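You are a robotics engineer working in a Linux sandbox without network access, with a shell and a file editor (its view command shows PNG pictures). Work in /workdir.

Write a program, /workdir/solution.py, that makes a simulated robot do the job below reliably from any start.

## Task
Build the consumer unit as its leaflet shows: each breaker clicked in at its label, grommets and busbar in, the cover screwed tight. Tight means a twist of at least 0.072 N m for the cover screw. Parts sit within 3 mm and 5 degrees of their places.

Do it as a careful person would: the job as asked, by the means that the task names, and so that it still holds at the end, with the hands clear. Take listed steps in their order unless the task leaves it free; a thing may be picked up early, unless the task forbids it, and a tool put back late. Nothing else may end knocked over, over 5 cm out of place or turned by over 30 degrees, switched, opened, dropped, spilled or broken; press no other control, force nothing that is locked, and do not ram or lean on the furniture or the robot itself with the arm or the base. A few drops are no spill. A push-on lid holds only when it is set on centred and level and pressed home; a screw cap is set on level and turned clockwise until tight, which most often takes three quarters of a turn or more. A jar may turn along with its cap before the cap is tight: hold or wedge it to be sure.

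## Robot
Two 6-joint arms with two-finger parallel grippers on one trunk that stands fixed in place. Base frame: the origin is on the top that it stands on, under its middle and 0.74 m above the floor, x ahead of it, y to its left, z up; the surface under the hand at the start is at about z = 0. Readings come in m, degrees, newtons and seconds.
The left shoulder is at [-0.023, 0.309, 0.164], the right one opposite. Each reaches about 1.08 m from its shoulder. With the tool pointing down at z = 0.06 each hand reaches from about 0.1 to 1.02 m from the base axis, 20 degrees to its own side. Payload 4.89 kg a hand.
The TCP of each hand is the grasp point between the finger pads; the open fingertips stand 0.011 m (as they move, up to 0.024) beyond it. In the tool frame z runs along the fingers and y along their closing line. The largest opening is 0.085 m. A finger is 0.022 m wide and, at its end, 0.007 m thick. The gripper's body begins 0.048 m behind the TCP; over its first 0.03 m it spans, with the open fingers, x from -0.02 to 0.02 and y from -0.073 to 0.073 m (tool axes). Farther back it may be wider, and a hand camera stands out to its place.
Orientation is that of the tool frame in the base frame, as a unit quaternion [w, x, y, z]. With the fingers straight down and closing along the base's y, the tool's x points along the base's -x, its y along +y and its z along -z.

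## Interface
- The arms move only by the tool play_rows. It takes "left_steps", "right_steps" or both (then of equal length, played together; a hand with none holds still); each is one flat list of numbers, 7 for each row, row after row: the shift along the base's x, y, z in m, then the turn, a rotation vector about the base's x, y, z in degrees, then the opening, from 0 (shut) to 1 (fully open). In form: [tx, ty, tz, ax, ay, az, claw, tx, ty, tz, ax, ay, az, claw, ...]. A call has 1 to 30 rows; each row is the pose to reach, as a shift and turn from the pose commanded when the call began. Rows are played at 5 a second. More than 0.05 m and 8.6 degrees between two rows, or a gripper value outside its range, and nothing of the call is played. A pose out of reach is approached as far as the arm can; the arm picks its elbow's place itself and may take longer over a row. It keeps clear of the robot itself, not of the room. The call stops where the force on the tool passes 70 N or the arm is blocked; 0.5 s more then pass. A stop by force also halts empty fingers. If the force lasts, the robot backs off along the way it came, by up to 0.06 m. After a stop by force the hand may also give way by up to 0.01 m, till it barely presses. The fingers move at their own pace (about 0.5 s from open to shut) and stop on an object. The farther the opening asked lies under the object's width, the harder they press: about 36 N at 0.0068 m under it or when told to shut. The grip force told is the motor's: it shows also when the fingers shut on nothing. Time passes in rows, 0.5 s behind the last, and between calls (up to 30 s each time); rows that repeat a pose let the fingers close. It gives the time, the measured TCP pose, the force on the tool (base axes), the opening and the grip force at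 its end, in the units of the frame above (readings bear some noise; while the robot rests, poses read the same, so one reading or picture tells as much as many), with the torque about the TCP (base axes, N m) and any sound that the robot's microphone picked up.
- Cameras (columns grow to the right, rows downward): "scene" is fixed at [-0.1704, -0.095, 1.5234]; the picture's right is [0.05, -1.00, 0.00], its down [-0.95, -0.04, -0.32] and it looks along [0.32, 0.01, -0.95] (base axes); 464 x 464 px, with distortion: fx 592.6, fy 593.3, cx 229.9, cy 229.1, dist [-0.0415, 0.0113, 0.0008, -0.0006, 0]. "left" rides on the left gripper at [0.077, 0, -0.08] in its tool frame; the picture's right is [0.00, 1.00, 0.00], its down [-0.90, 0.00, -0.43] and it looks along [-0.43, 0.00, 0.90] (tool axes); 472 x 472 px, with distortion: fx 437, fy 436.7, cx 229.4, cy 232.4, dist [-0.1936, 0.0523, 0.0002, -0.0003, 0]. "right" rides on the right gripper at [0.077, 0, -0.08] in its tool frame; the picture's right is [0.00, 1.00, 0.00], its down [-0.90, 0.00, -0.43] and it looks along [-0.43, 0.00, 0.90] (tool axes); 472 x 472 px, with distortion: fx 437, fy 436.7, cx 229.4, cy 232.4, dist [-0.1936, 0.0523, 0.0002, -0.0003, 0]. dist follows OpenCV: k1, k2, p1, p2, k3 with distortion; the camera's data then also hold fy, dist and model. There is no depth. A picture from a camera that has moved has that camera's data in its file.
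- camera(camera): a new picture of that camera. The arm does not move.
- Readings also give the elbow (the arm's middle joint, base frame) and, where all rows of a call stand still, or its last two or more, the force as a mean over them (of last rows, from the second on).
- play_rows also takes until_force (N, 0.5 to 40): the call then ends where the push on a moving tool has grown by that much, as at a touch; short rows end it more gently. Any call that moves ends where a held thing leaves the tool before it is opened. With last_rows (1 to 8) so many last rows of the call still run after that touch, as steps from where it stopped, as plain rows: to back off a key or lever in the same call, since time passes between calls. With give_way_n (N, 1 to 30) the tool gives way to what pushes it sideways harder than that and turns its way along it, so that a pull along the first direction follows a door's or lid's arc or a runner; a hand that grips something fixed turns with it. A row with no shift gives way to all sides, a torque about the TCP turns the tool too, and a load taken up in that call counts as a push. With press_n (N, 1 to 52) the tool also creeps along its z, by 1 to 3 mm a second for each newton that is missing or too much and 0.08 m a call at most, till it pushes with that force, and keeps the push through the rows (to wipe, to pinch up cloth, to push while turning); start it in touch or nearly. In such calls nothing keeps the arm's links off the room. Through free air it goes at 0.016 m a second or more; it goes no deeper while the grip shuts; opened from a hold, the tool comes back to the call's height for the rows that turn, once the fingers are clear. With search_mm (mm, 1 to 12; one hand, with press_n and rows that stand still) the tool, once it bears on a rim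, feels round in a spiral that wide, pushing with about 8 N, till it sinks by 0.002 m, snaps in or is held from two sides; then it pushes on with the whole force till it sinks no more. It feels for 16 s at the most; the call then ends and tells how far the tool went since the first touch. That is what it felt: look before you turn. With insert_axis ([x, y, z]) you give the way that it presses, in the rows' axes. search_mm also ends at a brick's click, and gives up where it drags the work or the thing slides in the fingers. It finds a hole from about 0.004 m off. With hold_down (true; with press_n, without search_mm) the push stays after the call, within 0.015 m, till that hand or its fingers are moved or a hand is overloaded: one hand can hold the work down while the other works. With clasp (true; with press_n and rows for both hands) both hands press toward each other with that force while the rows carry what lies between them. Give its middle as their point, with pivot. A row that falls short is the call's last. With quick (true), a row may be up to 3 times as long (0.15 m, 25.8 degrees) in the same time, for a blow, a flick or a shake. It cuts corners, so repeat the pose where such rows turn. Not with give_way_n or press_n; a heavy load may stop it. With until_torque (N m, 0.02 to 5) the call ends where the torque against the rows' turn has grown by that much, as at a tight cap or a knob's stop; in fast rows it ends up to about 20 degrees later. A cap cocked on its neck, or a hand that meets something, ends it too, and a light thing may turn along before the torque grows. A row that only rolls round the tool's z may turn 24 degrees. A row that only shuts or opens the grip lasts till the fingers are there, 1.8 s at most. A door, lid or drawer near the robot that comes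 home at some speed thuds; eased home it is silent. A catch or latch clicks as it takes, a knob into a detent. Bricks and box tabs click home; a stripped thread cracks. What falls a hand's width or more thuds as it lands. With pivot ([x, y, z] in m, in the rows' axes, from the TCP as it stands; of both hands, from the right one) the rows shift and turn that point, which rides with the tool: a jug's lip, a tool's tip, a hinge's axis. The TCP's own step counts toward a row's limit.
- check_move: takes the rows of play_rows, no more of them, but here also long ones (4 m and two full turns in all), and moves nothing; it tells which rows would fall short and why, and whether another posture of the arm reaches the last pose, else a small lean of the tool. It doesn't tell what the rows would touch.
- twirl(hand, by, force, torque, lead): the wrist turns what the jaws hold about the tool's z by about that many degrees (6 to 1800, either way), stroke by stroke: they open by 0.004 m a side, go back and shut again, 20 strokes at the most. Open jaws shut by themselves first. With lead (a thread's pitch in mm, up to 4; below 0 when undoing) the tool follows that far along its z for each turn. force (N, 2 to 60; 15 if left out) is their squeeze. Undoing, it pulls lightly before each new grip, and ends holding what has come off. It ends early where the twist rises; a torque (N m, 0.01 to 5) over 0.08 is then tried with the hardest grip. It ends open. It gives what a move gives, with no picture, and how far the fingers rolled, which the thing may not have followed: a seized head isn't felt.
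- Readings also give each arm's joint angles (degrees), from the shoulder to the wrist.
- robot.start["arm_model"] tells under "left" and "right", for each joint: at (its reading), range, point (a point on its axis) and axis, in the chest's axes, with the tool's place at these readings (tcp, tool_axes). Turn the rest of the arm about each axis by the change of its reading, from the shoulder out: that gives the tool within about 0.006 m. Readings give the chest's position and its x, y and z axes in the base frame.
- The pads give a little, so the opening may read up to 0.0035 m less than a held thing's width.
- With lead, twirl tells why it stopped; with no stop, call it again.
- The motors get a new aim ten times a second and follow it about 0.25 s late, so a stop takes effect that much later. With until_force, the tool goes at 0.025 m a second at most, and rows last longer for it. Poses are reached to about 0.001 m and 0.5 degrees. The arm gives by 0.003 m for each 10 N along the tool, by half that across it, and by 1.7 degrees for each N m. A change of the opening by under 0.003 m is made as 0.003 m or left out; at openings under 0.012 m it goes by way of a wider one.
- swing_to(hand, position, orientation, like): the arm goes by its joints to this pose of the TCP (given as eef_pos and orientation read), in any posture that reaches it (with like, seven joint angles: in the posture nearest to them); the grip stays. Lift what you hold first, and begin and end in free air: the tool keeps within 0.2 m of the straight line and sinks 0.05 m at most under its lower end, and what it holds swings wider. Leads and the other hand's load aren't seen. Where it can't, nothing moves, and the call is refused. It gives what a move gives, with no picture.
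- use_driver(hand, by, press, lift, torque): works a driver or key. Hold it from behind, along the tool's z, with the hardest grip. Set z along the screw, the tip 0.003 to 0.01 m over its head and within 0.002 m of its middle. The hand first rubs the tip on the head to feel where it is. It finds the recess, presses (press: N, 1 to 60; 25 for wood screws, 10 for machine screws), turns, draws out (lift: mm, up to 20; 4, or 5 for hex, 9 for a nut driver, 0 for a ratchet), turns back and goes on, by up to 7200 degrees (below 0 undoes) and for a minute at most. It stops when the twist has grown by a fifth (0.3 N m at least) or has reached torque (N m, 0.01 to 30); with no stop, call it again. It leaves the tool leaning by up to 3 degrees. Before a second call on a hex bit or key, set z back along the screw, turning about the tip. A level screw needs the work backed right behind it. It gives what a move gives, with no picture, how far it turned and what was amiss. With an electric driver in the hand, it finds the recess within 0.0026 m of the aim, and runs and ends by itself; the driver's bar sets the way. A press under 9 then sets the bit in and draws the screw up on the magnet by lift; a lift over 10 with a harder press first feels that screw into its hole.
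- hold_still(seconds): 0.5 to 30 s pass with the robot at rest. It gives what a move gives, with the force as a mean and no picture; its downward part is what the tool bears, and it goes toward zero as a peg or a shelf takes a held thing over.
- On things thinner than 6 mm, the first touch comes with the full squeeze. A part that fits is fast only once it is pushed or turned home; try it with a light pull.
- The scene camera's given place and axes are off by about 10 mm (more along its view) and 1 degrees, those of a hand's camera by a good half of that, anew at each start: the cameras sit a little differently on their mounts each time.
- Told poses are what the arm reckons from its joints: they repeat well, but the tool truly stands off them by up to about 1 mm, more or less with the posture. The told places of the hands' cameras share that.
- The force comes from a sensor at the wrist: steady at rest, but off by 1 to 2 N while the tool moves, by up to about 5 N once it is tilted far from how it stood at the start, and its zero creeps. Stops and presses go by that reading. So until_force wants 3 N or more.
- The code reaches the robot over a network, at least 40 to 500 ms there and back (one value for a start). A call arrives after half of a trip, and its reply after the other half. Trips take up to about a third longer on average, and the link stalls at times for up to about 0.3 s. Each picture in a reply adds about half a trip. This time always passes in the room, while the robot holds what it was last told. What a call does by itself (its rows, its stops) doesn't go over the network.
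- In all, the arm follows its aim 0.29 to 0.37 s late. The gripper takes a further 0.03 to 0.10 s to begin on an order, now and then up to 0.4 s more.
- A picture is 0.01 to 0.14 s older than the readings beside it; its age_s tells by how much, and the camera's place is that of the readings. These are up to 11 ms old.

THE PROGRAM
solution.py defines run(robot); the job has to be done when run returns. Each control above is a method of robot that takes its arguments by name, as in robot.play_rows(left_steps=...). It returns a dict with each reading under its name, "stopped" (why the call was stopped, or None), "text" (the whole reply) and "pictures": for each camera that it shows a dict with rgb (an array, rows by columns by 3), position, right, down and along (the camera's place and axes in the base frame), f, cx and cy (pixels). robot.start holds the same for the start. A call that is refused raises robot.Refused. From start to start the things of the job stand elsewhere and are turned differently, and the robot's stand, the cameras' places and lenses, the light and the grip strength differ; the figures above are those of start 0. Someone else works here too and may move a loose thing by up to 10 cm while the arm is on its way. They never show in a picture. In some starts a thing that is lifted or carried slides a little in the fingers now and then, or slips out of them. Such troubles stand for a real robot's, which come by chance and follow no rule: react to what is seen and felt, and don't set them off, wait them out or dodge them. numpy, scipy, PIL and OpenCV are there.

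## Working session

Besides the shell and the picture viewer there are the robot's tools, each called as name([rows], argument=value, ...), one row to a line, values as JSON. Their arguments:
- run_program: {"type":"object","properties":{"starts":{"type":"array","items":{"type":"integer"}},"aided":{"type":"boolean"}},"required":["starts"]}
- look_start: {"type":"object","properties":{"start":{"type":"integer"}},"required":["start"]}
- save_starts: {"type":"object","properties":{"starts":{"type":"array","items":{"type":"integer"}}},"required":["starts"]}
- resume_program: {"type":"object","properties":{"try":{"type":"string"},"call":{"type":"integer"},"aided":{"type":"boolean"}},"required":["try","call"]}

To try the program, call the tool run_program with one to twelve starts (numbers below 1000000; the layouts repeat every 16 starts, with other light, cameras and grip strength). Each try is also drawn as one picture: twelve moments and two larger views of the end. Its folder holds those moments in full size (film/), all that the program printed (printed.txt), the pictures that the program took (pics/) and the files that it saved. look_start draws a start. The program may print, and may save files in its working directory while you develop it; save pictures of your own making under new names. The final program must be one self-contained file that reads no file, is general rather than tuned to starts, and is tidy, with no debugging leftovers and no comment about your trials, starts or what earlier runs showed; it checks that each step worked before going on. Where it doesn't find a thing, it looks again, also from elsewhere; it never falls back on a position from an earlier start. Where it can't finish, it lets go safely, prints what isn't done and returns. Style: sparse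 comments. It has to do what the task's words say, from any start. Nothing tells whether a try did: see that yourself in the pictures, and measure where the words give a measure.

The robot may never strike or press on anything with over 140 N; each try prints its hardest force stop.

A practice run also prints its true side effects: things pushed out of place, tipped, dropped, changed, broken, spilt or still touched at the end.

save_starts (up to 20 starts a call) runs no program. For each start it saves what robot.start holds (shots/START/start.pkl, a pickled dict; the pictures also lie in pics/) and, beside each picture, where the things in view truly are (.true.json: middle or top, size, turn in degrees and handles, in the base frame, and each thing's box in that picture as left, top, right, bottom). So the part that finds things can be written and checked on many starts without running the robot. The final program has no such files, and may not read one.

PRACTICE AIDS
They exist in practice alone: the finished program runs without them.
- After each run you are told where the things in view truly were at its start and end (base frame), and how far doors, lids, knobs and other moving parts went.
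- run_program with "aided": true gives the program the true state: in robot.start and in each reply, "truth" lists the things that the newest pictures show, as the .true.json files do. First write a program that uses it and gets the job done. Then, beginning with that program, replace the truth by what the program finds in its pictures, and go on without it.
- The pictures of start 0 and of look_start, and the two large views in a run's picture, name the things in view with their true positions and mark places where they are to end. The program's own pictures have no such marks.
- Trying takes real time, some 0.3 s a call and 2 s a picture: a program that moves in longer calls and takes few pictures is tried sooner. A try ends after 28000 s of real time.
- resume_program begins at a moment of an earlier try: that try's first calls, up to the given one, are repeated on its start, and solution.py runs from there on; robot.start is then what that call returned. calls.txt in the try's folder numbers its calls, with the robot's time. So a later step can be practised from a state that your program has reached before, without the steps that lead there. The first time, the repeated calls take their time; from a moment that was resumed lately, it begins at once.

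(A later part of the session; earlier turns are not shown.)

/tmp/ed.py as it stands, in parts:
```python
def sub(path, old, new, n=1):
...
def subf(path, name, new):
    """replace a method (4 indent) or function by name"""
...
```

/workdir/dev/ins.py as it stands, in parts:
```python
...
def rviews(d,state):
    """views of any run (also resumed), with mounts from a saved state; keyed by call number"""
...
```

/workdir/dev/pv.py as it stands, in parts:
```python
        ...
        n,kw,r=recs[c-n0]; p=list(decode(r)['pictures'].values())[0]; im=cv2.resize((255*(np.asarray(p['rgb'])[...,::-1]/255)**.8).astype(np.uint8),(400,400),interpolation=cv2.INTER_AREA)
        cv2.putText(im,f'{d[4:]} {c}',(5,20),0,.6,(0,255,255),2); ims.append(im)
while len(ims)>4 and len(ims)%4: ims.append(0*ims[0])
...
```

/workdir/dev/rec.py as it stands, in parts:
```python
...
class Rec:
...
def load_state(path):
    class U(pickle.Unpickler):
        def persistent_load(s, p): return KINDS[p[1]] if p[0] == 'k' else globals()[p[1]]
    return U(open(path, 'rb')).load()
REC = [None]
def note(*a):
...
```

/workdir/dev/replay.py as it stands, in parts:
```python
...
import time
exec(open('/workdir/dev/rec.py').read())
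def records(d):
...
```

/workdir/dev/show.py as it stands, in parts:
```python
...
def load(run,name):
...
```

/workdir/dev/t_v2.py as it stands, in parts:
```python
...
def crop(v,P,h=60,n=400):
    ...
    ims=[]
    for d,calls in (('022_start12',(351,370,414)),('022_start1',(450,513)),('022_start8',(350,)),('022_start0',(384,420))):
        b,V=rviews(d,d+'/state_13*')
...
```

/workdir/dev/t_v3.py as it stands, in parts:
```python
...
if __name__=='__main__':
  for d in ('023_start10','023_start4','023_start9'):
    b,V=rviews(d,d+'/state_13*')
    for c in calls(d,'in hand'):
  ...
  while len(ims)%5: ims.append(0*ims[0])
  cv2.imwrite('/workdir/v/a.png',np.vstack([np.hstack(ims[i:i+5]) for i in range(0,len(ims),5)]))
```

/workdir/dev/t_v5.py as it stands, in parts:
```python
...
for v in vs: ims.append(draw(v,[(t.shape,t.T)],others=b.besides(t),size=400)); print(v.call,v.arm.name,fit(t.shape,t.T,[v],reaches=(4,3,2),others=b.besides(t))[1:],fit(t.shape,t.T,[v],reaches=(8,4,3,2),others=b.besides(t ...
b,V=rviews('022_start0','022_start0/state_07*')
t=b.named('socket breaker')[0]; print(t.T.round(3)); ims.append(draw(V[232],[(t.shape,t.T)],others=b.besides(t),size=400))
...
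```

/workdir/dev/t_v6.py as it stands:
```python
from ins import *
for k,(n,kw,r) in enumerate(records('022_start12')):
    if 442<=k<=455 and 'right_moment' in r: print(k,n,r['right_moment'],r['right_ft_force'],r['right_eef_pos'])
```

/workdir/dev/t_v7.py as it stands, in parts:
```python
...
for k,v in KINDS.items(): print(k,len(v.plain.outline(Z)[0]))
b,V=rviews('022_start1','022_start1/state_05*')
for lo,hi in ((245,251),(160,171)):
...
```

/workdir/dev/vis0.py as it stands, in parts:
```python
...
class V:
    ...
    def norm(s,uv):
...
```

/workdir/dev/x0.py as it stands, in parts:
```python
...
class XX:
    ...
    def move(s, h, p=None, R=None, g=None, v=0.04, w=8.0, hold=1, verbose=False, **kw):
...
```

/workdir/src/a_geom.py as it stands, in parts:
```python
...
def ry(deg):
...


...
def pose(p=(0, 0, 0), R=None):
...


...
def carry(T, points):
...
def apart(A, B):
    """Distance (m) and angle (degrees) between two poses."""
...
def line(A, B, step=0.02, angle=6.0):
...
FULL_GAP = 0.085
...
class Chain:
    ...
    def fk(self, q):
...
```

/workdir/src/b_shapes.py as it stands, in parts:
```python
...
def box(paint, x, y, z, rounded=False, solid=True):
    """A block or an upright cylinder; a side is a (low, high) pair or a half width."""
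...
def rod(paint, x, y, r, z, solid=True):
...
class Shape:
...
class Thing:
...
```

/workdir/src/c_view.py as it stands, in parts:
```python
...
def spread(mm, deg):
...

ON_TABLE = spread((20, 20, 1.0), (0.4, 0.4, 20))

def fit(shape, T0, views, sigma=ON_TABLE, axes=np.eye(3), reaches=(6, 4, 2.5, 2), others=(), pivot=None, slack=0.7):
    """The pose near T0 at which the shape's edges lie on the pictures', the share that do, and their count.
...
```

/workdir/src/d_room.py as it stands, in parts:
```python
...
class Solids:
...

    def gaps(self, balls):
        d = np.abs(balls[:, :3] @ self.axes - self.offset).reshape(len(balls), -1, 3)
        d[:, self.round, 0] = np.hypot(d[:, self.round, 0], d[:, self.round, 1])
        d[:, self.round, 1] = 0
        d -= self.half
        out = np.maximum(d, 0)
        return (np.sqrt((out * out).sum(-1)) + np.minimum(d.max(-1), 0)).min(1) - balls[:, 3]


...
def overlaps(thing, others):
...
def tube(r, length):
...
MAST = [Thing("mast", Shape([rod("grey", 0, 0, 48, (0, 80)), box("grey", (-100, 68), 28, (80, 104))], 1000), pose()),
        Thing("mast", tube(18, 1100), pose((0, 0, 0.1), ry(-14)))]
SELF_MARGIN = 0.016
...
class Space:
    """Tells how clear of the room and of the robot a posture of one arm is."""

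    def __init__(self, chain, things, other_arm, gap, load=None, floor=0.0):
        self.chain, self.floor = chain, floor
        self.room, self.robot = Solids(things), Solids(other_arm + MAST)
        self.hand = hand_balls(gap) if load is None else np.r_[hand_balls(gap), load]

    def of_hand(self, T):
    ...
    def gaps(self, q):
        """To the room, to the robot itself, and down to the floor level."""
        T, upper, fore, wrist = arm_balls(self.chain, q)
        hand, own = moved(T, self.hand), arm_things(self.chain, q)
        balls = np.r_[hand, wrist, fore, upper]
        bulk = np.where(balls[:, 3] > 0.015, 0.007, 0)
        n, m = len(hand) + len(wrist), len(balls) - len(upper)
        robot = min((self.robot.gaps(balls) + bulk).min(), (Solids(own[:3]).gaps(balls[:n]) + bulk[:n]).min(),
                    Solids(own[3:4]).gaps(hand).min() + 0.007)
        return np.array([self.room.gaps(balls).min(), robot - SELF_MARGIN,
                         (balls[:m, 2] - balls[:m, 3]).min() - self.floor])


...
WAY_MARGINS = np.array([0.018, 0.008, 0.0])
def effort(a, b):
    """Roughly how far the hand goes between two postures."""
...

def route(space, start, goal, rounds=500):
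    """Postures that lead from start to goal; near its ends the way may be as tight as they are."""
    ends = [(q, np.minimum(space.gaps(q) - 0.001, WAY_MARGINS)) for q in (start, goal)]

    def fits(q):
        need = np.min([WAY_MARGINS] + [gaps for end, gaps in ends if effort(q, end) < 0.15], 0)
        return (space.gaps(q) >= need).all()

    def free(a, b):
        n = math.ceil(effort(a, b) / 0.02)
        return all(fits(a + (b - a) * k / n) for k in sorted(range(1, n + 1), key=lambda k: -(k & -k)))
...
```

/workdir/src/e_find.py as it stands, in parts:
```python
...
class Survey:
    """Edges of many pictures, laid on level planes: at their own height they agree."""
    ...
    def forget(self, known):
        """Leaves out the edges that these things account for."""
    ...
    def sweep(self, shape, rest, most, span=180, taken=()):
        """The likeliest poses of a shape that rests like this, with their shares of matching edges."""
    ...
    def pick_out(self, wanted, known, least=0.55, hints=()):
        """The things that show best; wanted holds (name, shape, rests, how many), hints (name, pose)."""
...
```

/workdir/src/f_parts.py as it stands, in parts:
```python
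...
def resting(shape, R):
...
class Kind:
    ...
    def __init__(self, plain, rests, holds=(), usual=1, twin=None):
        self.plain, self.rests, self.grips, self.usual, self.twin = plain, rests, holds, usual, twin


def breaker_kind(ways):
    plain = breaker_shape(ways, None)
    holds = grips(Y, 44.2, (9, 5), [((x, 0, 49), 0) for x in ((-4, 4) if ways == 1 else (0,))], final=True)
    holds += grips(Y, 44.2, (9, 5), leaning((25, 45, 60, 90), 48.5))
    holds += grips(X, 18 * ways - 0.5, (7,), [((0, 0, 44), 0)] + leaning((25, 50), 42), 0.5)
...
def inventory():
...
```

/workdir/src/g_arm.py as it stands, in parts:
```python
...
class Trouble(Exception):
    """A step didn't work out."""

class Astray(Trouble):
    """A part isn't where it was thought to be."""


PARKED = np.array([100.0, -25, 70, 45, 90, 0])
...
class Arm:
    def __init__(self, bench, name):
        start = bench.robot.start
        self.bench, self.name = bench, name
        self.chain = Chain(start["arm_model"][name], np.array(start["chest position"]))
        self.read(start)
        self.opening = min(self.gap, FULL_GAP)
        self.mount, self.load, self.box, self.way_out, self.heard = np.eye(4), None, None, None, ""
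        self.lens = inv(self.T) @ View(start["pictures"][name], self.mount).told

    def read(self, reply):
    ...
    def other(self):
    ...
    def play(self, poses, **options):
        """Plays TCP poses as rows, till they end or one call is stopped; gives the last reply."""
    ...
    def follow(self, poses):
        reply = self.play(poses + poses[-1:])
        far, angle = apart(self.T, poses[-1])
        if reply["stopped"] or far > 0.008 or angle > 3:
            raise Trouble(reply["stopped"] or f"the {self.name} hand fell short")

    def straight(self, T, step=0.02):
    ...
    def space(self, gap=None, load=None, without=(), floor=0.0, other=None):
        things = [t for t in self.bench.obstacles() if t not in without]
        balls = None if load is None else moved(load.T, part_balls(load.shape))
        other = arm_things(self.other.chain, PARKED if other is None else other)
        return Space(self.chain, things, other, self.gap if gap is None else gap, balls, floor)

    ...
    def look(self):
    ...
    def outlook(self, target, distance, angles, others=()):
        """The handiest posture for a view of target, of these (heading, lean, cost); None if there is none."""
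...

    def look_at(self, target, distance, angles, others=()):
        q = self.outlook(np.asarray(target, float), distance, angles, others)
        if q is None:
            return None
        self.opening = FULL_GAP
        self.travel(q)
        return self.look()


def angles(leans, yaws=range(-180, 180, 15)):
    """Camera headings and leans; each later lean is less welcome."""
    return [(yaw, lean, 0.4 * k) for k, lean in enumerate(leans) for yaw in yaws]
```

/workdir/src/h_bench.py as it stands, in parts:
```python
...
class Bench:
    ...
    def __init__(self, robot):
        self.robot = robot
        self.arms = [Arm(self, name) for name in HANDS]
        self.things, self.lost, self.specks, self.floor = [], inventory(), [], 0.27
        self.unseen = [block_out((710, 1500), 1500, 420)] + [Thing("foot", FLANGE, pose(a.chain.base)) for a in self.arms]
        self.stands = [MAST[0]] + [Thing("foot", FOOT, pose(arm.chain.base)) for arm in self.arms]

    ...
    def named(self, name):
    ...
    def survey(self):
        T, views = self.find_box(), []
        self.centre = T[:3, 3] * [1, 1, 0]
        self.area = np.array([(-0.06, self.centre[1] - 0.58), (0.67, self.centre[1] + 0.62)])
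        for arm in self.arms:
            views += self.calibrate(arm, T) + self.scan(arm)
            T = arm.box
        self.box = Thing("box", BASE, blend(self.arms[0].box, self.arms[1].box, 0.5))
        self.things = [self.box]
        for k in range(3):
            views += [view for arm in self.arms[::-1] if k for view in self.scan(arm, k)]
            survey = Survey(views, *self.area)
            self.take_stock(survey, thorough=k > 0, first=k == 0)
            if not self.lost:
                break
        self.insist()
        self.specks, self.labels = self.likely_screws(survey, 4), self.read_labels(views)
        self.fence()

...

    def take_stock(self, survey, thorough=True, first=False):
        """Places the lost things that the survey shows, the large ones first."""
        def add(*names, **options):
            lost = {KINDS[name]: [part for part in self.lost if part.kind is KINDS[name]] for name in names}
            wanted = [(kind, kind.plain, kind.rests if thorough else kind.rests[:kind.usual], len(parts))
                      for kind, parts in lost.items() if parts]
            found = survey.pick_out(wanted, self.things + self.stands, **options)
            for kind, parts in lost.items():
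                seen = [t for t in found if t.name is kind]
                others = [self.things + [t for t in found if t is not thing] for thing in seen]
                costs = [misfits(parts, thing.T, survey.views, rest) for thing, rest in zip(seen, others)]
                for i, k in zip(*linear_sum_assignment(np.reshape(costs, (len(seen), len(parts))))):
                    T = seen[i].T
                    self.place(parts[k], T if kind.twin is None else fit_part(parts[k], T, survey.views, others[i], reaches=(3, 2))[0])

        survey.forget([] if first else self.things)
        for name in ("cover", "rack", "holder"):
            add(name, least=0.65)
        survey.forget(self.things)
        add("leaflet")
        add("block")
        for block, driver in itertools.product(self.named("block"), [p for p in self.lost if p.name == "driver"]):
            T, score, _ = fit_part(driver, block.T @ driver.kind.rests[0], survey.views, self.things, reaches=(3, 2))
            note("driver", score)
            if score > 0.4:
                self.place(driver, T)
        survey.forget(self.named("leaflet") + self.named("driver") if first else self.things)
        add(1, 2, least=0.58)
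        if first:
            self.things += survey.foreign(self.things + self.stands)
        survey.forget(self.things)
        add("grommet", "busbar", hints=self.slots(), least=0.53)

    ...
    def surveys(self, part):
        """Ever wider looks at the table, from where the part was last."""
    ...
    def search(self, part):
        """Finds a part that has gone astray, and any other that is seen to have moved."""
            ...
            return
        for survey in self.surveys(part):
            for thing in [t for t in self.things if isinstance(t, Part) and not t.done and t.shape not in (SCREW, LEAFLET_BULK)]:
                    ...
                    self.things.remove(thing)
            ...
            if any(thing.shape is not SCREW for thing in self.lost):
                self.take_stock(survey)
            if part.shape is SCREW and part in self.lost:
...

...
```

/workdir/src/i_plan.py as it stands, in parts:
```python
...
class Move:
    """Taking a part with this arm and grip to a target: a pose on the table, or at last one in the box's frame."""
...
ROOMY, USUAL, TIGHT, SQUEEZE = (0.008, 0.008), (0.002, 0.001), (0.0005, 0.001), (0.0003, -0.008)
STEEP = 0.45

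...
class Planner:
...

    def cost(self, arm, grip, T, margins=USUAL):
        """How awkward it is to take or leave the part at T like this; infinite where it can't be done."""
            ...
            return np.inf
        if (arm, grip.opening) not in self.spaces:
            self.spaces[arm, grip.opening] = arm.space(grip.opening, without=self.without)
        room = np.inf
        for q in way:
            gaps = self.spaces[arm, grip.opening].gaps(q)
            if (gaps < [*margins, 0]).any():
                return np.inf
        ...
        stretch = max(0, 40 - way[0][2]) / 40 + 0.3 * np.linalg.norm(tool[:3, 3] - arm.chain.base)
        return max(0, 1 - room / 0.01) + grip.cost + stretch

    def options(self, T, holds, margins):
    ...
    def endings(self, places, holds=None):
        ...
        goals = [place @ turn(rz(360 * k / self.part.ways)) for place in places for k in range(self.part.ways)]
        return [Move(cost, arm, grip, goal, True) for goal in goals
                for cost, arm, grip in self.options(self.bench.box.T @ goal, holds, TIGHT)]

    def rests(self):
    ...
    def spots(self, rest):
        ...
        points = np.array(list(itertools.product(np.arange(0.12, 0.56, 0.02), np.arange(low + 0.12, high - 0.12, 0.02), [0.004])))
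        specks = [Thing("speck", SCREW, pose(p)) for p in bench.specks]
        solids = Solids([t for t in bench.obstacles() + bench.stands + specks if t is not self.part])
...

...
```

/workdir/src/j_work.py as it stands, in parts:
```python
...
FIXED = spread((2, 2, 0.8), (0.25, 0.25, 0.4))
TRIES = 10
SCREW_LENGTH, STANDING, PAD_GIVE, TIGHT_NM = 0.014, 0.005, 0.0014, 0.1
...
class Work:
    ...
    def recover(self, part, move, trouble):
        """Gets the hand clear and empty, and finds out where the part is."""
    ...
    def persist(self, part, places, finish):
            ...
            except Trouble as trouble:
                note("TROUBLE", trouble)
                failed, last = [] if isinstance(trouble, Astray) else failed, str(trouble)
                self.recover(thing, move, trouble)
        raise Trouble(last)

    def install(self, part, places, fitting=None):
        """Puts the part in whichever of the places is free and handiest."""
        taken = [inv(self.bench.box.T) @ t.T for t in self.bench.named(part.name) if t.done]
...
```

```bash
cd /workdir; export OMP_NUM_THREADS=1 OPENBLAS_NUM_THREADS=1; cat > /tmp/f2.py <<'EOF'
exec(open('/tmp/ed.py').read())
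# closed hand
sub('src/i_plan.py','''        if (arm, grip.opening) not in self.spaces:
            self.spaces[arm, grip.opening] = arm.space(grip.opening, without=self.without)
        room = np.inf
        for q in way:
            gaps = self.spaces[arm, grip.opening].gaps(q)
''','''        room = np.inf
        for q in way:
            gaps = self.space(arm, grip.opening).gaps(q)
''')
sub('src/i_plan.py','''        return max(0, 1 - room / 0.01) + grip.cost + stretch
''','''        rubs = self.space(arm, grip.width).of_hand(tool) < 0.0003
        return max(0, 1 - room / 0.01) + grip.cost + stretch + RUBBING * rubs
''')
sub('src/i_plan.py','''    def cost(self, arm''','''    def space(self, arm, gap):
        if (arm, gap) not in self.spaces:
            self.spaces[arm, gap] = arm.space(gap, without=self.without)
        return self.spaces[arm, gap]

    def cost(self, arm''')
sub('src/i_plan.py','STEEP = 0.45','STEEP, RUBBING = 0.45, 20')
sub('src/i_plan.py','''        return [Move(cost, arm, grip, goal, True) for goal in goals
                for cost, arm, grip in self.options(self.bench.box.T @ goal, holds, TIGHT)]
''','''        moves = [Move(cost, arm, grip, goal, True) for goal in goals
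                 for cost, arm, grip in self.options(self.bench.box.T @ goal, holds, TIGHT)]
        return [move for move in moves if move.cost < RUBBING] or moves
''')
sub('src/i_plan.py','for p in bench.specks]','for p in bench.specks + bench.shunned]')
sub('src/h_bench.py','self.things, self.lost, self.specks, self.floor = [], inventory(), [], 0.27','self.things, self.lost, self.specks, self.shunned, self.floor = [], inventory(), [], [], 0.27')
# mast, upper arm, stalls
sub('src/d_room.py','''        Thing("mast", tube(18, 1100), pose((0, 0, 0.1), ry(-14)))]''','''        Thing("mast", Shape([rod("grey", 0, 0, 18, (0, 700)), rod("grey", 0, 0, 110, (700, 1100))], 1000), pose((0, 0, 0.1), ry(-14)))]''')
subf('src/d_room.py','gaps','''    def gaps(self, balls):
        d = np.abs(balls[:, :3] @ self.axes - self.offset).reshape(len(balls), -1, 3)
        d[:, self.round, 0] = np.hypot(d[:, self.round, 0], d[:, self.round, 1])
        d[:, self.round, 1] = 0
        d -= self.half
        out = np.maximum(d, 0)
        return (np.sqrt((out * out).sum(-1)) + np.minimum(d.max(-1), 0)).min(1) - balls[:, 3]
''')
sub('src/d_room.py','''    def __init__(self, chain, things, other_arm, gap, load=None, floor=0.0):
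        self.chain, self.floor = chain, floor
''','''    def __init__(self, chain, things, other_arm, stalls, gap, load=None, floor=0.0):
        self.chain, self.stalls, self.floor = chain, stalls, floor
''')
sub('src/d_room.py','''        return np.array([self.room.gaps(balls).min(), robot - SELF_MARGIN,
                         (balls[:m, 2] - balls[:m, 3]).min() - self.floor])
''','''        robot = min([robot - SELF_MARGIN] + [effort(q, stall) - 0.06 for stall in self.stalls])
        room = self.room.gaps(balls)
        room[m:] *= 6  # the upper arm's way is known closely, and it can't be lifted
        return np.array([room.min(), robot, (balls[:m, 2] - balls[:m, 3]).min() - self.floor])
''')
sub('src/g_arm.py','return Space(self.chain, things, other, self.gap if gap is None else gap, balls, floor)','return Space(self.chain, things, other, self.stalls, self.gap if gap is None else gap, balls, floor)')
sub('src/g_arm.py','''self.mount, self.load, self.box, self.way_out, self.heard = np.eye(4), None, None, None, ""
''','''self.mount, self.load, self.box, self.way_out = np.eye(4), None, None, None
        self.heard, self.stalls = "", []
''')
sub('src/g_arm.py','''class Astray(Trouble):''','''class Stalled(Trouble):
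    """An arm didn't get where it was sent."""


class Astray(Trouble):''')
sub('src/g_arm.py','''        if reply["stopped"] or far > 0.008 or angle > 3:
            raise Trouble(reply["stopped"] or f"the {self.name} hand fell short")
''','''        if reply["stopped"] or far > 0.008 or angle > 3:
            raise Stalled(reply["stopped"] or f"the {self.name} hand fell short")
''')
subf('src/g_arm.py','travel','''    def way_to(self, q):
        """The postures, a row apart, of a free way above all that may stand on the table."""
        gap = self.gap if self.load else max(self.gap, self.opening)
        space = self.space(gap, self.load, floor=self.bench.floor, other=self.other.q)
        way = route(space, self.q, q, WAY_MARGINS) or route(space, self.q, q, WAY_MARGINS / 3)
        if way is None:
            raise Trouble(f"there is no free way for the {self.name} arm")
        postures, ticks = [], np.linspace(0, 1, 41)
        for a, b in zip(way, way[1:]):
            fine = [self.chain.fk(a + (b - a) * t) for t in ticks]
            steps = np.array([apart(A, B) for A, B in zip(fine, fine[1:])]) / [0.04, 7.5]
            along = np.r_[0, np.cumsum(steps.max(1) + 1e-9)]
            postures += [a + (b - a) * t for t in np.interp(np.linspace(0, along[-1], math.ceil(along[-1]) + 1), along, ticks)]
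        return np.array(postures[1:])

    def travel(self, q):
        """Goes to a posture; where the arm won't go on, it backs off and goes round."""
        if q is None:
            raise Trouble(f"the place is out of the {self.name} arm's reach")
        if q is not PARKED and not self.other.parked:
            self.other.travel(PARKED)
        self.way_out = None
        for _ in range(4):
            way = self.way_to(q)
            try:
                return self.follow([self.chain.fk(posture) for posture in way])
            except Stalled:
                k = effort(way, self.q).argmin()
                note("STALL", self.q, way[k], q)
                self.stalls.append(way[min(k + 1, len(way) - 1)])
                self.play(line(self.T, self.chain.fk(way[max(k - 2, 0)])))
                if effort(q, self.stalls[-1]) < 0.06:
                    break
        raise Stalled(f"the {self.name} arm doesn't get through")
''')
subf('src/g_arm.py','look_at','''    def look_at(self, target, distance, angles, others=()):
        for _ in range(3):
            q = self.outlook(np.asarray(target, float), distance, angles, others)
            if q is None:
                break
            self.opening = FULL_GAP
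            with contextlib.suppress(Stalled):
                self.travel(q)
                return self.look()
        return None
''')
sub('src/d_room.py','def route(space, start, goal, rounds=500):','def route(space, start, goal, margins, rounds=500):')
sub('src/d_room.py','np.minimum(space.gaps(q) - 0.001, WAY_MARGINS))','np.minimum(space.gaps(q) - 0.001, margins))')
sub('src/d_room.py','need = np.min([WAY_MARGINS] +','need = np.min([margins] +')
# old states
sub('dev/rec.py',"    return U(open(path, 'rb')).load()","""    b = U(open(path, 'rb')).load()
    b.__dict__.setdefault('shunned', [])
    for a in b.arms: a.__dict__.setdefault('stalls', [])
    return b""")
EOF
python3 /tmp/f2.py; grep -n "load_state" dev/replay.py dev/fake.py | head; cat dev/replay.py | head -40; cat runs/023_start2/notes.txt | tail -40
```

```text
from lib import *
import time
exec(open('/workdir/dev/rec.py').read())
def records(d):
    out=[]; f=open(glob.glob(f'/workdir/runs/{d}/rec.pkl')[0],'rb')
    while True:
        try: out.append(pickle.load(f))
        except EOFError: return out
def decode(r):
    r=dict(r)
    if r.get('pictures'): r['pictures']={k:dict(p,rgb=cv2.imdecode(p['rgb'],1)) for k,p in r['pictures'].items()}
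    return r
class End(BaseException): pass
class Replay:
    class Refused(Exception): pass
    def __init__(s,d,n0=0): s.rec=records(d); s.start=decode(s.rec[0][2]); s.n=s.n0=n0; s.clock=0; s.truth=None
    def __getattr__(s,name):
        if name.startswith('__'): raise AttributeError(name)
        def call(**kw):
            s.n+=1
            if s.n-s.n0>=len(s.rec): raise End('record ended')
            n,k,r=s.rec[s.n-s.n0]
            if n!=name: raise End(f'call {s.n}: {name} but recorded {n}')
            if 'refused' in r: raise s.Refused(r['refused'])
            s.truth=r.get('truth') or s.truth
            return decode(r)
        return call
def views_of(d,mounts=None):
    """all hand pictures of a run, with hides"""
    R=Replay(d); b=Bench(R); out=[]
    for k,(n,kw,r) in enumerate(R.rec):
        if n=='camera':
            a=b.arms[HANDS.index(kw['camera'])]; R.n=k-1; v=a.look(); v.arm=a; v.call=k; v.tool=a.T; v.gap=a.gap; out.append(v)
        elif 'left_eef_pos' in r:
            for a in b.arms: a.read(r)
    return b,out
404 gone? driver [0]
404 gone? busbar [0]
404 search 3 ['hob breaker'] [0.34, -0.18, 0.01] [1.0, -0.0, 0.04]
410 gone? cover [0]
410 gone? holder [0]
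410 gone? busbar [0]
410 search 6 ['hob breaker'] [0.34, -0.18, 0.01] [1.0, -0.0, 0.04]
440 search 14 [] [0.34, -0.18, 0.01] [1.0, -0.0, 0.01]
440 plan hob breaker left False 2.19 1.0
444 locate hob breaker 0.5 [-1.65, 1.92, 0.06] 4.81
446 TROUBLE something is in the way of the hob breaker
453 gone? cover [0]
453 gone? rack [0]
453 gone? holder [0]
453 gone? driver [0]
453 gone? blanking piece [0]
453 gone? socket breaker [0]
453 gone? busbar [0]
453 search 3 ['hob breaker'] [0.34, -0.18, 0.01] [1.0, -0.0, 0.01]
459 gone? cover [0]
459 gone? holder [0]
459 gone? busbar [0]
459 search 6 ['hob breaker'] [0.34, -0.18, 0.01] [1.0, -0.0, 0.01]
489 search 14 [] [0.34, -0.18, 0.01] [1.0, -0.0, 0.01]
489 plan hob breaker left False 2.2 1.0
493 locate hob breaker 0.49 [-1.61, 1.4, 0.08] 4.66
493 TROUBLE the hob breaker has moved
500 gone? cover [0]
500 gone? rack [0]
500 gone? holder [0]
500 gone? driver [0]
500 gone? blanking piece [0]
500 gone? socket breaker [0]
500 gone? busbar [0]
500 search 3 ['hob breaker'] [0.34, -0.18, 0.01] [1.0, -0.0, 0.01]
506 gone? cover [0]
506 gone? holder [0]
506 gone? busbar [0]
506 search 6 [] [0.34, -0.18, 0.01] [-1.0, 0.0, 0.03]
506 == FAILED hob breaker the hob breaker has moved
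```

```bash
cd /workdir; sed -n 60,225p src/e_find.py
```

```text
        (grid, coarse), count = self.grid(6, z), 0
        for view, free in zip(self.views, self.free):
            uv = view.project(grid)
            u, v = np.clip(uv, 0, view.size - 1).astype(int).T
            count = count + (free[v, u] & ((uv > 1) & (uv < view.size - 2)).all(1))
        return self.spread_out(count, coarse, 6)

    def level(self, z):
        z = round(z / 0.003) * 0.003
        if z not in self.levels:
            total = np.zeros((*self.size, BINS), np.float32)
            for view, (a, b, strength) in zip(self.views, self.rays):
                eye = view.T[:3, 3]
                p, q = (eye[:2] + r[:, :2] * ((z - eye[2]) / np.minimum(r[:, 2], -1e-3))[:, None] for r in (a, b))
                cell = np.round((p - self.low) / CELL).astype(int)
                keep = ((cell >= 0) & (cell < self.size)).all(1) & (a[:, 2] < -0.4)
                if not keep.any():
                    continue
                bins = np.arctan2(*(q - p)[keep].T[::-1]) / np.pi * BINS
                first = cell[keep].min(0)
                i, j = (cell[keep] - first).T
                marks = np.zeros((i.max() + 1, j.max() + 1, BINS), np.float32)
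                for k in (np.floor(bins), np.ceil(bins)):
                    np.maximum.at(marks, (i, j, k.astype(int) % BINS), strength[keep])
                marks = cv2.addWeighted(marks, 1 / 3, cv2.dilate(marks, np.ones((3, 3), np.uint8)), 2 / 3, 0)
                total[first[0]:first[0] + len(marks), first[1]:first[1] + marks.shape[1]] += marks
            total = np.ascontiguousarray(total.transpose(2, 0, 1)) / (np.maximum(self.cover(z), 1) + 0.7)
            self.levels[z] = (100 * np.clip(total - cv2.blur(total.mean(0), (9, 9)), 0, 1)).astype(np.uint8)
        return self.levels[z]

    def sweep(self, shape, rest, most, span=180, taken=()):
        """The likeliest poses of a shape that rests like this, with their shares of matching edges."""
        centre = carry(rest, shape.centre) * [1, 1, 0]
        points, tangents = shape.outline(carry(inv(rest), centre + Z))
        P, along = carry(rest, points) - centre, tangents @ rest[:3, :3].T
        eyes = [carry(inv(rest), centre + rz(a) @ [0.3, 0, 1]) for a in range(45, 360, 90)]
        open_sky = sum(shape.cast(eye, points - eye)[0] > 1 - 0.8 * MM for eye in eyes)
        keep = np.flatnonzero((np.abs(along[:, 2]) < 0.9) & (open_sky >= 3) & (P[:, 2] < 0.085))
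        keep = keep[np.unique(np.linspace(0, len(keep) - 1, 70).astype(int))]
        P, along = P[keep], along[keep]
        radius = np.hypot(P[:, 0], P[:, 1]).max()
        size = np.ptp(P, axis=0)
        slim = [1.1 * size[0], 0] if size[0] > 1.5 * size[1] and size[1] < 0.03 else None
        pad, (n, m) = int(radius / CELL) + 2, self.size
        maps = {z: np.pad(self.level(z), ((0, 0), (pad, pad), (pad, pad))) for z in set(P[:, 2].round(3))}
        best, yaws = np.zeros((n, m), np.uint16), np.zeros((n, m), np.float32)
        for yaw in np.linspace(-span, span, math.ceil(2 * span / min(10, math.degrees(0.004 / radius))) + 1):
            cells = np.round((P @ rz(yaw).T)[:, :2] / CELL).astype(int) + pad
            bins = np.round((np.arctan2(along[:, 1], along[:, 0]) + math.radians(yaw)) / np.pi * BINS).astype(int)
            total = np.zeros((n, m), np.uint16)
            for z, k, (i, j) in zip(P[:, 2].round(3), bins % BINS, cells):
                total += maps[z][k, i:i + n, j:j + m]
            if slim:
                step = np.round(rz(yaw)[:2, :2] @ slim / CELL).astype(int)
                total = cv2.subtract(total, (np.roll(total, step, (0, 1)) + np.roll(total, -step, (0, 1))) // 3)
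            yaws[total > best] = yaw
            best = np.maximum(best, total)
        for thing in taken:
            self.fill(best, carry(thing.T, thing.shape.corners), 0)
        found = []
        for _ in range(most):
            i, j = np.unravel_index(best.argmax(), best.shape)
            place = pose([*(self.low + CELL * np.array([i, j])), 0], rz(yaws[i, j]))
            found.append((best[i, j] / 100 / len(P), place @ pose(-centre) @ rest))
            cv2.circle(best, (int(j), int(i)), 5, 0, -1)
        return found

    def pick_out(self, wanted, known, least=0.55, hints=()):
        """The things that show best; wanted holds (name, shape, rests, how many), hints (name, pose)."""
        found, things = [], []
        for name, shape, rests, count in wanted:
            guesses = [T for rest in rests for _, T in self.sweep(shape, rest, count + 2, taken=known)]
            for T in guesses + [T for hinted, T in hints if hinted == name]:
                T, score, seen = fit(shape, T, self.views, reaches=(5, 3, 2, 2), others=known)
                found.append((score * (seen > 25), count, Thing(name, shape, T)))
        for score, count, thing in sorted(found, key=lambda f: -f[0]):
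            if score > least and sum(t.name == thing.name for t in things) < count and not overlaps(thing, things):
                things.append(thing)
        return things

    def specks(self, most):
        """Small, lone, glinting spots on the bare table, the plainest first."""
        grid, coarse = self.grid(1, 0.003)
        total, count = np.zeros((2, *coarse), np.float32)
        for view, bare in zip(self.views, self.bare):
            light = np.log(view.rgb.mean(2) + 8)
            busy = cv2.GaussianBlur(np.abs(light - cv2.GaussianBlur(light, (0, 0), 2.5)), (0, 0), 1.5)
            uv = view.project(grid).reshape(*coarse, 2).astype(np.float32)
            shown = cv2.remap(bare.astype(np.float32), uv, None, cv2.INTER_NEAREST)
            total += shown * np.sqrt(cv2.remap(busy, uv, None, cv2.INTER_LINEAR))
            count += shown
        busy = (total / (count + 0.1)) ** 2
        ring = np.abs(np.hypot(*np.indices((21, 21)) - 10) - 8.5) < 1.5
        lone = cv2.GaussianBlur(busy, (0, 0), 2) - 0.6 * cv2.dilate(busy, ring.astype(np.uint8))
        lone[cv2.erode(count, np.ones((3, 3), np.uint8)) < 1] = 0
        found = []
        for _ in range(most):
            i, j = np.unravel_index(lone.argmax(), lone.shape)
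            found.append((float(lone[i, j]), np.array([*(self.low + CELL * np.array([i, j])), 0.003])))
            cv2.circle(lone, (int(j), int(i)), 7, 0, -1)
        return found

    def fill(self, chart, points, value):
        cells = np.round((points[:, :2] - self.low) / CELL).astype(np.int32)[:, ::-1]
        cv2.fillConvexPoly(chart, cv2.convexHull(np.ascontiguousarray(cells)), value)

    def foreign(self, things):
        """Blocks around the coloured patches of the table that no known thing accounts for."""
        grid, coarse = self.grid(3, 0.01)
        seen, coloured = np.zeros((2, len(grid)))
        for view in self.views:
            free = view.sees(grid, things)
            if free.sum() > 100:
                colours = np.log(view.sample(view.project(grid[free]))[:, 0] + 8)
                hues = colours[:, [0, 2]] - colours[:, [1]]
                seen[free] += 1
                coloured[free] += np.linalg.norm(hues - np.median(hues, 0), axis=1) > 0.2
        mask = (self.spread_out(coloured > 0.7 * seen, coarse, 3) > 0.5).astype(np.uint8)
        mask = cv2.morphologyEx(mask, cv2.MORPH_OPEN, np.ones((7, 7), np.uint8))
        blocks = []
        for outline in cv2.findContours(mask, cv2.RETR_EXTERNAL, cv2.CHAIN_APPROX_SIMPLE)[0]:
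            middle, size, yaw = cv2.minAreaRect(np.ascontiguousarray(outline[..., ::-1]))
            a, b = np.array(size) * CELL / 2 / MM
            if min(a, b) > 16:
                shape = Shape([box("wood", a + 3, b + 3, (0, 25)), box("wood", a - 15, b - 15, (0, 85))], 1000)
                blocks.append(Thing("foreign", shape, pose([*(self.low + CELL * np.array(middle)), 0], rz(yaw))))
        return blocks


ROUGH = spread((20, 20, 10), (0.8, 0.8, 5))


def spot_box(view, around, reach, rest, span):
    """Where one picture, taken at its word, has the box."""
    guesses = Survey([view], around[:2] - reach - 0.15, around[:2] + reach + 0.15).sweep(BASE, rest, 3, span)
    fits = [fit(BASE, T @ turn(rz(a)), [view], ROUGH, reaches=(8, 6, 4, 3, 2, 2)) for _, T in guesses for a in (0, 180)]
    return max(fits, key=lambda f: f[1] * f[2] ** 0.3)


def calibrate(mount, T, views):
    """Fits the box and the hand camera's true place together; mount is changed in place."""
    mount[:] = np.eye(4)
    pinned = []
    for view in views:
        place, score, _ = spot_box(view, T[:3, 3], 0.02, turn(rz(heading(T[:3, 0]))), 2)
        if score > 0.5:
            pinned.append((place, Edges(BASE, place, view).pin(place)))
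    if len(pinned) < 3:
        return T, 0.0
    yaw = heading(sum(place[:3, 0] for place, _ in pinned))
    pinned = [e for place, e in pinned if place[:3, 0] @ rz(yaw)[:, 0] > 0]
    T = T0 = pose(T[:3, 3] * [1, 1, 0], rz(yaw))
    x, sigma = np.zeros(12), np.r_[spread((30, 30, 0.5), (0.2, 0.2, 10)), spread((5, 5, 9), (0.6, 0.6, 0.6))]
    for reach in (100, 20, 4, 3, 2):
        seen = pinned if reach > 10 else [Edges(BASE, T, v).search(T, reach) for v in views]
        for width in (0.8, 0.55, 0.4):
            H, b = np.diag(sigma ** -2.0), -x / sigma ** 2
            for e in seen:
                miss, w, P, slope = e.match(T, width * reach)
                J = np.c_[twist_rows(P, slope, T[:3, 3], np.eye(3)),
                          -twist_rows(P, slope, e.view.T[:3, 3], e.view.told[:3, :3])]
                H += J.T @ (J * w[:, None])
                b += J.T @ (miss * w)
            x = x + np.linalg.solve(H, b)
            T, mount[:] = nudge(T0, x[:6], T0[:3, 3], np.eye(3)), pose(x[6:9], from_rotvec(x[9:]))
    return T, sorted(e.match(T, 1.6)[1].sum() / max(e.weight.sum(), 1) for e in seen)[1]
```

```bash
cd /workdir/dev; export OMP_NUM_THREADS=1 OPENBLAS_NUM_THREADS=1; ls ../runs/023_start2/; grep -n "camera" ../runs/023_start2/log.txt | awk '{print $1,$4}' | tr '\n' ';' | tail -c 900; cat > t_tilt.py <<'EOF'
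from ins import *
d='023_start2'
st=sorted(glob.glob(f'/workdir/runs/{d}/state_*'))[-1].split('runs/')[1]
b,V=rviews(d,st)
hob=b.named('hob breaker')[0]
calls=[c for c in V if 493<c<=506]
print(calls)
tr=[t for c in calls for t in V[c].truth or [] if 'hob' in t['name']]
print(tr[-1] if tr else None)
b.things.remove(hob)
for cs in (calls[:3],calls):
  views=[V[c] for c in cs]
  mid=np.array([.34,-.18,0]); S=Survey(views,mid[:2]-.16,mid[:2]+.16); S.forget(b.things)
  k=hob.kind
  for rest in k.rests:
    for s0,T in S.sweep(k.plain,rest,3,taken=b.things):
        T1,sc,n=fit(k.plain,T,views,reaches=(5,3,2,2),others=b.things)
        T2,sc2,n2=fit(k.plain,T1,views,spread((10,10,5),(8,8,10)),reaches=(10,8,6,4,3,2),others=b.things)
        print(round(s0,2),round(sc,2),int(n),'->',round(sc2,2),int(n2),carry(T2,k.plain.centre).round(3),T2[2,:3].round(2),apart(T1,T2))
EOF
python3 t_tilt.py
```

```text
calls.txt
film
film.png
log.txt
notes.txt
pics
printed.txt
rec.pkl
solution.py
state_00_53.pkl
state_01_70.pkl
state_02_88.pkl
state_03_104.pkl
state_04_135.pkl
state_05_181.pkl
state_06_201.pkl
;351:351 right;353:353 right;355:355 right;359:359 left;362:362 left;364:364 left;366:366 left;368:368 left;370:370 left;372:372 left;374:374 left;379:379 left;381:381 left;383:383 left;385:385 left;387:387 left;389:389 left;391:391 left;394:394 left;397:397 left;400:400 left;402:402 left;404:404 left;406:406 left;408:408 left;410:410 left;412:412 left;414:414 left;416:416 left;418:418 left;420:420 left;422:422 left;425:425 left;427:427 left;430:430 right;432:432 right;434:434 right;436:436 right;438:438 right;440:440 right;444:444 left;449:449 left;451:451 left;453:453 left;455:455 left;457:457 left;459:459 left;461:461 left;463:463 left;465:465 left;467:467 left;469:469 left;471:471 left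;474:474 left;476:476 left;479:479 right;481:481 right;483:483 right;485:485 right;487:487 right;489:489 right;493:493 left;496:496 left;498:498 left;500:500 left;502:502 left;504:504 left;506:506 left;[496, 498, 500, 502, 504, 506]
{'name': 'hob breaker', 'centre': [0.343, -0.179, 0.016], 'size': [0.018, 0.082, 0.081], 'yaw': -79.0, 'tilt': 79, 'foot_top_z': [0.0, 0.033]}
0.18 0.19 461 -> 0.24 432 [ 0.341 -0.187  0.037] [-0.02  0.1   0.99] (0.006355252249400891, 5.853530956361531)
0.14 0.2 396 -> 0.19 428 [ 0.334 -0.207  0.038] [-0.05 -0.02  1.  ] (0.004141288557639545, 5.205762611176513)
0.14 0.2 463 -> 0.21 480 [ 0.369 -0.21   0.036] [-0.05 -0.02  1.  ] (0.002856478148718462, 2.963753485543571)
0.38 0.51 446 -> 0.82 412 [ 0.343 -0.182  0.015] [-0.98 -0.    0.19] (0.0019101892380332687, 10.645053306874232)
0.28 0.38 464 -> 0.5 418 [ 0.348 -0.207  0.011] [-0.98  0.   -0.18] (0.006342114239534067, 10.179297308087303)
0.2 0.36 450 -> 0.82 411 [ 0.343 -0.182  0.015] [-0.98 -0.    0.19] (0.009005426513809445, 10.755550350534659)
0.17 0.22 422 -> 0.23 450 [ 0.347 -0.225  0.045] [ 0.01  1.   -0.05] (0.006095418372364542, 2.846936234760654)
0.17 0.17 429 -> 0.26 437 [ 0.343 -0.209  0.042] [-0.    1.   -0.06] (0.0035275162849333565, 4.008297105517288)
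0.16 0.24 319 -> 0.27 319 [ 0.328 -0.232  0.043] [ 0.01  1.   -0.07] (0.00538418975687881, 3.816626671101222)
0.13 0.19 865 -> 0.17 891 [ 0.335 -0.205  0.035] [-0.04 -0.01  1.  ] (0.002477398919572327, 4.748947075849873)
0.13 0.21 939 -> 0.23 895 [ 0.343 -0.188  0.03 ] [-0.01  0.11  0.99] (0.0074519735041066164, 5.672064211079214)
0.12 0.23 857 -> 0.26 872 [ 0.26  -0.195  0.027] [ 0.01 -0.01  1.  ] (0.007812609160365554, 1.7407136860685006)
0.43 0.56 821 -> 0.82 890 [ 0.343 -0.182  0.015] [-0.98 -0.    0.18] (0.0019364464814820765, 9.894185054965122)
0.3 0.37 944 -> 0.49 935 [ 0.348 -0.207  0.011] [-0.98  0.   -0.17] (0.005916064844560437, 9.631805994966577)
0.21 0.32 851 -> 0.31 773 [ 0.338 -0.193  0.013] [-1.   -0.1  -0.01] (0.0032782443280279555, 5.552266324330803)
0.13 0.21 891 -> 0.23 920 [ 0.347 -0.226  0.047] [-0.03  1.   -0.05] (0.007643820049479667, 4.649461747872475)
0.13 0.18 926 -> 0.21 922 [ 0.344 -0.209  0.04 ] [-0.01  1.   -0.06] (0.002378813549151922, 3.6390321432495467)
0.12 0.22 893 -> 0.22 876 [ 0.358 -0.223  0.048] [0.01 1.   0.03] (0.005424113963893039, 4.43359567154771)
```

```bash
cd /workdir; export OMP_NUM_THREADS=1 OPENBLAS_NUM_THREADS=1; cat > /tmp/f3.py <<'EOF'
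exec(open('/tmp/ed.py').read())
subf('src/e_find.py','pick_out','''    def pick_out(self, wanted, known, tilted, least=0.55, hints=()):
        """The things that show best; wanted holds (name, shape, rests, how many), hints (name, pose)."""
        found, things = [], []
        for name, shape, rests, count in wanted:
            guesses = [T for rest in rests for _, T in self.sweep(shape, rest, count + 2, taken=known)]
            for T in guesses + [T for hinted, T in hints if hinted == name]:
                T, score, seen = fit(shape, T, self.views, reaches=(5, 3, 2, 2), others=known)
                found.append((score * (seen > 25), count, Thing(name, shape, T)))
                if tilted and score > 0.3:
                    T, score, seen = fit(shape, T, self.views, TILTED, reaches=(10, 8, 6, 4, 3, 2), others=known)
                    found.append(((score - 0.07) * (seen > 25), count, Thing(name, shape, T)))
        for score, count, thing in sorted(found, key=lambda f: -f[0]):
            if score > least and sum(t.name == thing.name for t in things) < count and not overlaps(thing, things):
                things.append(thing)
        return things
''')
sub('src/c_view.py','ON_TABLE = spread((20, 20, 1.0), (0.4, 0.4, 20))','ON_TABLE, TILTED = spread((20, 20, 1.0), (0.4, 0.4, 20)), spread((10, 10, 5), (8, 8, 10))')
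sub('src/f_parts.py','''        self.plain, self.rests, self.grips, self.usual, self.twin = plain, rests, holds, usual, twin
''','''        self.plain, self.rests, self.grips, self.usual, self.twin = plain, rests, holds, usual, twin

    def guesses(self, depth):
        """Ways to lie, ever less likely: the usual ones, all of them, and leaning on something."""
        leans = [tilt(a) for tilt in (rx, ry) for a in (-22, 22, 45) if depth > 1 and self.grips]
        return self.rests[:None if depth else self.usual] + [resting(self.plain, R @ T[:3, :3]) for T in self.rests for R in leans]
''')
sub('src/h_bench.py','self.take_stock(survey, thorough=k > 0, first=k == 0)','self.take_stock(survey, k)')
sub('src/h_bench.py','''    def take_stock(self, survey, thorough=True, first=False):
        """Places the lost things that the survey shows, the large ones first."""''','''    def take_stock(self, survey, depth):
        """Places the lost things that the survey shows, the large ones first; depth is 0 for the first survey."""''')
sub('src/h_bench.py','''            wanted = [(kind, kind.plain, kind.rests if thorough else kind.rests[:kind.usual], len(parts))
                      for kind, parts in lost.items() if parts]
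            found = survey.pick_out(wanted, self.things + self.stands, **options)''','''            wanted = [(kind, kind.plain, kind.guesses(depth), len(parts)) for kind, parts in lost.items() if parts]
            found = survey.pick_out(wanted, self.things + self.stands, depth > 0, **options)''')
sub('src/h_bench.py','survey.forget([] if first else self.things)','survey.forget(self.things if depth else [])')
sub('src/h_bench.py','survey.forget(self.named("leaflet") + self.named("driver") if first else self.things)','survey.forget(self.things if depth else self.named("leaflet") + self.named("driver"))')
sub('src/h_bench.py','        if first:\n','        if not depth:\n')
sub('src/h_bench.py','''        for survey in self.surveys(part):''','''        for k, survey in enumerate(self.surveys(part)):''')
sub('src/h_bench.py','''                self.take_stock(survey)''','''                self.take_stock(survey, 1 + k)''')
sub('src/j_work.py','''                note("TROUBLE", trouble)
                failed, last = [] if isinstance(trouble, Astray) else failed, str(trouble)
                self.recover(thing, move, trouble)
''','''                note("TROUBLE", trouble)
                last, middle = str(trouble), thing.middle
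                self.bench.shunned += [] if move.final else [carry(move.target, thing.shape.centre)]
                self.recover(thing, move, trouble)
                if np.linalg.norm(thing.middle - middle) > 0.005:
                    failed.clear()
''')
sub('src/j_work.py','TRIES = 10','TRIES = 14')
EOF
python3 /tmp/f3.py; cd dev; cat > t_v4.py <<'EOF'
from t_v3 import *
ims=[]
for d in ('023_start10','023_start4','023_start9','022_start12','022_start1','022_start8','022_start0'):
    b,V=rviews(d,d+'/state_13*')
    cs=calls(d,'locate')
    for c in cs[1:4:2][:2]:
        v=V[c]; tr=[t for t in v.truth or [] if 'screw' in t['name'] and 'driver' not in t['name']]
        P=carry(v.tool,[0,0,.03]); t=min(tr,key=lambda t:np.linalg.norm(t['centre']-P),default=None)
        if t is None: continue
        print(d,c,t,np.linalg.norm(v.T[:3,3]-t['centre']).round(3))
        im=crop(v,t['centre'],45,380); cv2.putText(im,f'{d[4:]} {c}',(5,20),0,.6,(0,255,255),2); ims.append(im)
ims=ims[:12]
while len(ims)%4: ims.append(0*ims[0])
cv2.imwrite('/workdir/v/a.png',np.vstack([np.hstack(ims[i:i+4]) for i in range(0,len(ims),4)]))
EOF
python3 t_v4.py
```

```text
023_start10 340 {'name': 'cover screw', 'centre': [0.071, 0.319, 0.003], 'size': [0.009, 0.009, 0.018], 'yaw': 160.0, 'tilt': 80, 'foot_top_z': [-0.004, 0.011]} 0.155
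023_start10 347 {'name': 'cover screw', 'centre': [0.158, 0.333, 0.004], 'size': [0.009, 0.009, 0.018], 'yaw': 148.0, 'tilt': 79, 'foot_top_z': [-0.003, 0.01]} 0.279
023_start4 364 {'name': 'cover screw', 'centre': [0.129, 0.213, 0.003], 'size': [0.009, 0.009, 0.018], 'yaw': 109.0, 'tilt': 80, 'foot_top_z': [-0.004, 0.011]} 0.149
023_start4 397 {'name': 'cover screw', 'centre': [0.176, 0.425, 0.003], 'size': [0.009, 0.009, 0.018], 'yaw': -19.0, 'tilt': 80, 'foot_top_z': [-0.004, 0.011]} 0.177
023_start9 453 {'name': 'cover screw', 'centre': [0.259, 0.363, 0.003], 'size': [0.009, 0.009, 0.018], 'yaw': -132.0, 'tilt': 80, 'foot_top_z': [-0.004, 0.011]} 0.133
023_start9 487 {'name': 'cover screw', 'centre': [0.142, 0.307, 0.003], 'size': [0.009, 0.009, 0.018], 'yaw': -107.0, 'tilt': 80, 'foot_top_z': [-0.004, 0.011]} 0.128
022_start12 323 {'name': 'cover screw', 'centre': [0.182, 0.401, 0.003], 'size': [0.009, 0.009, 0.018], 'yaw': 50.0, 'tilt': 80, 'foot_top_z': [-0.004, 0.011]} 0.136
022_start12 341 {'name': 'cover screw', 'centre': [0.321, 0.225, 0.003], 'size': [0.009, 0.009, 0.018], 'yaw': 83.0, 'tilt': 80, 'foot_top_z': [-0.004, 0.011]} 0.153
022_start1 414 {'name': 'cover screw', 'centre': [0.254, 0.265, 0.003], 'size': [0.009, 0.009, 0.018], 'yaw': 82.0, 'tilt': 80, 'foot_top_z': [-0.004, 0.011]} 0.136
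022_start1 439 {'name': 'cover screw', 'centre': [0.3, 0.194, 0.003], 'size': [0.009, 0.009, 0.018], 'yaw': 157.0, 'tilt': 80, 'foot_top_z': [-0.004, 0.011]} 0.145
022_start8 339 {'name': 'cover screw', 'centre': [0.132, 0.289, 0.004], 'size': [0.009, 0.009, 0.018], 'yaw': 148.0, 'tilt': 79, 'foot_top_z': [-0.003, 0.01]} 0.142
022_start0 355 {'name': 'cover screw', 'centre': [0.176, 0.471, 0.003], 'size': [0.009, 0.009, 0.018], 'yaw': -19.0, 'tilt': 80, 'foot_top_z': [-0.004, 0.011]} 0.151
022_start0 373 {'name': 'cover screw', 'centre': [0.32, 0.222, 0.003], 'size': [0.009, 0.009, 0.018], 'yaw': 119.0, 'tilt': 80, 'foot_top_z': [-0.004, 0.011]} 0.151
```

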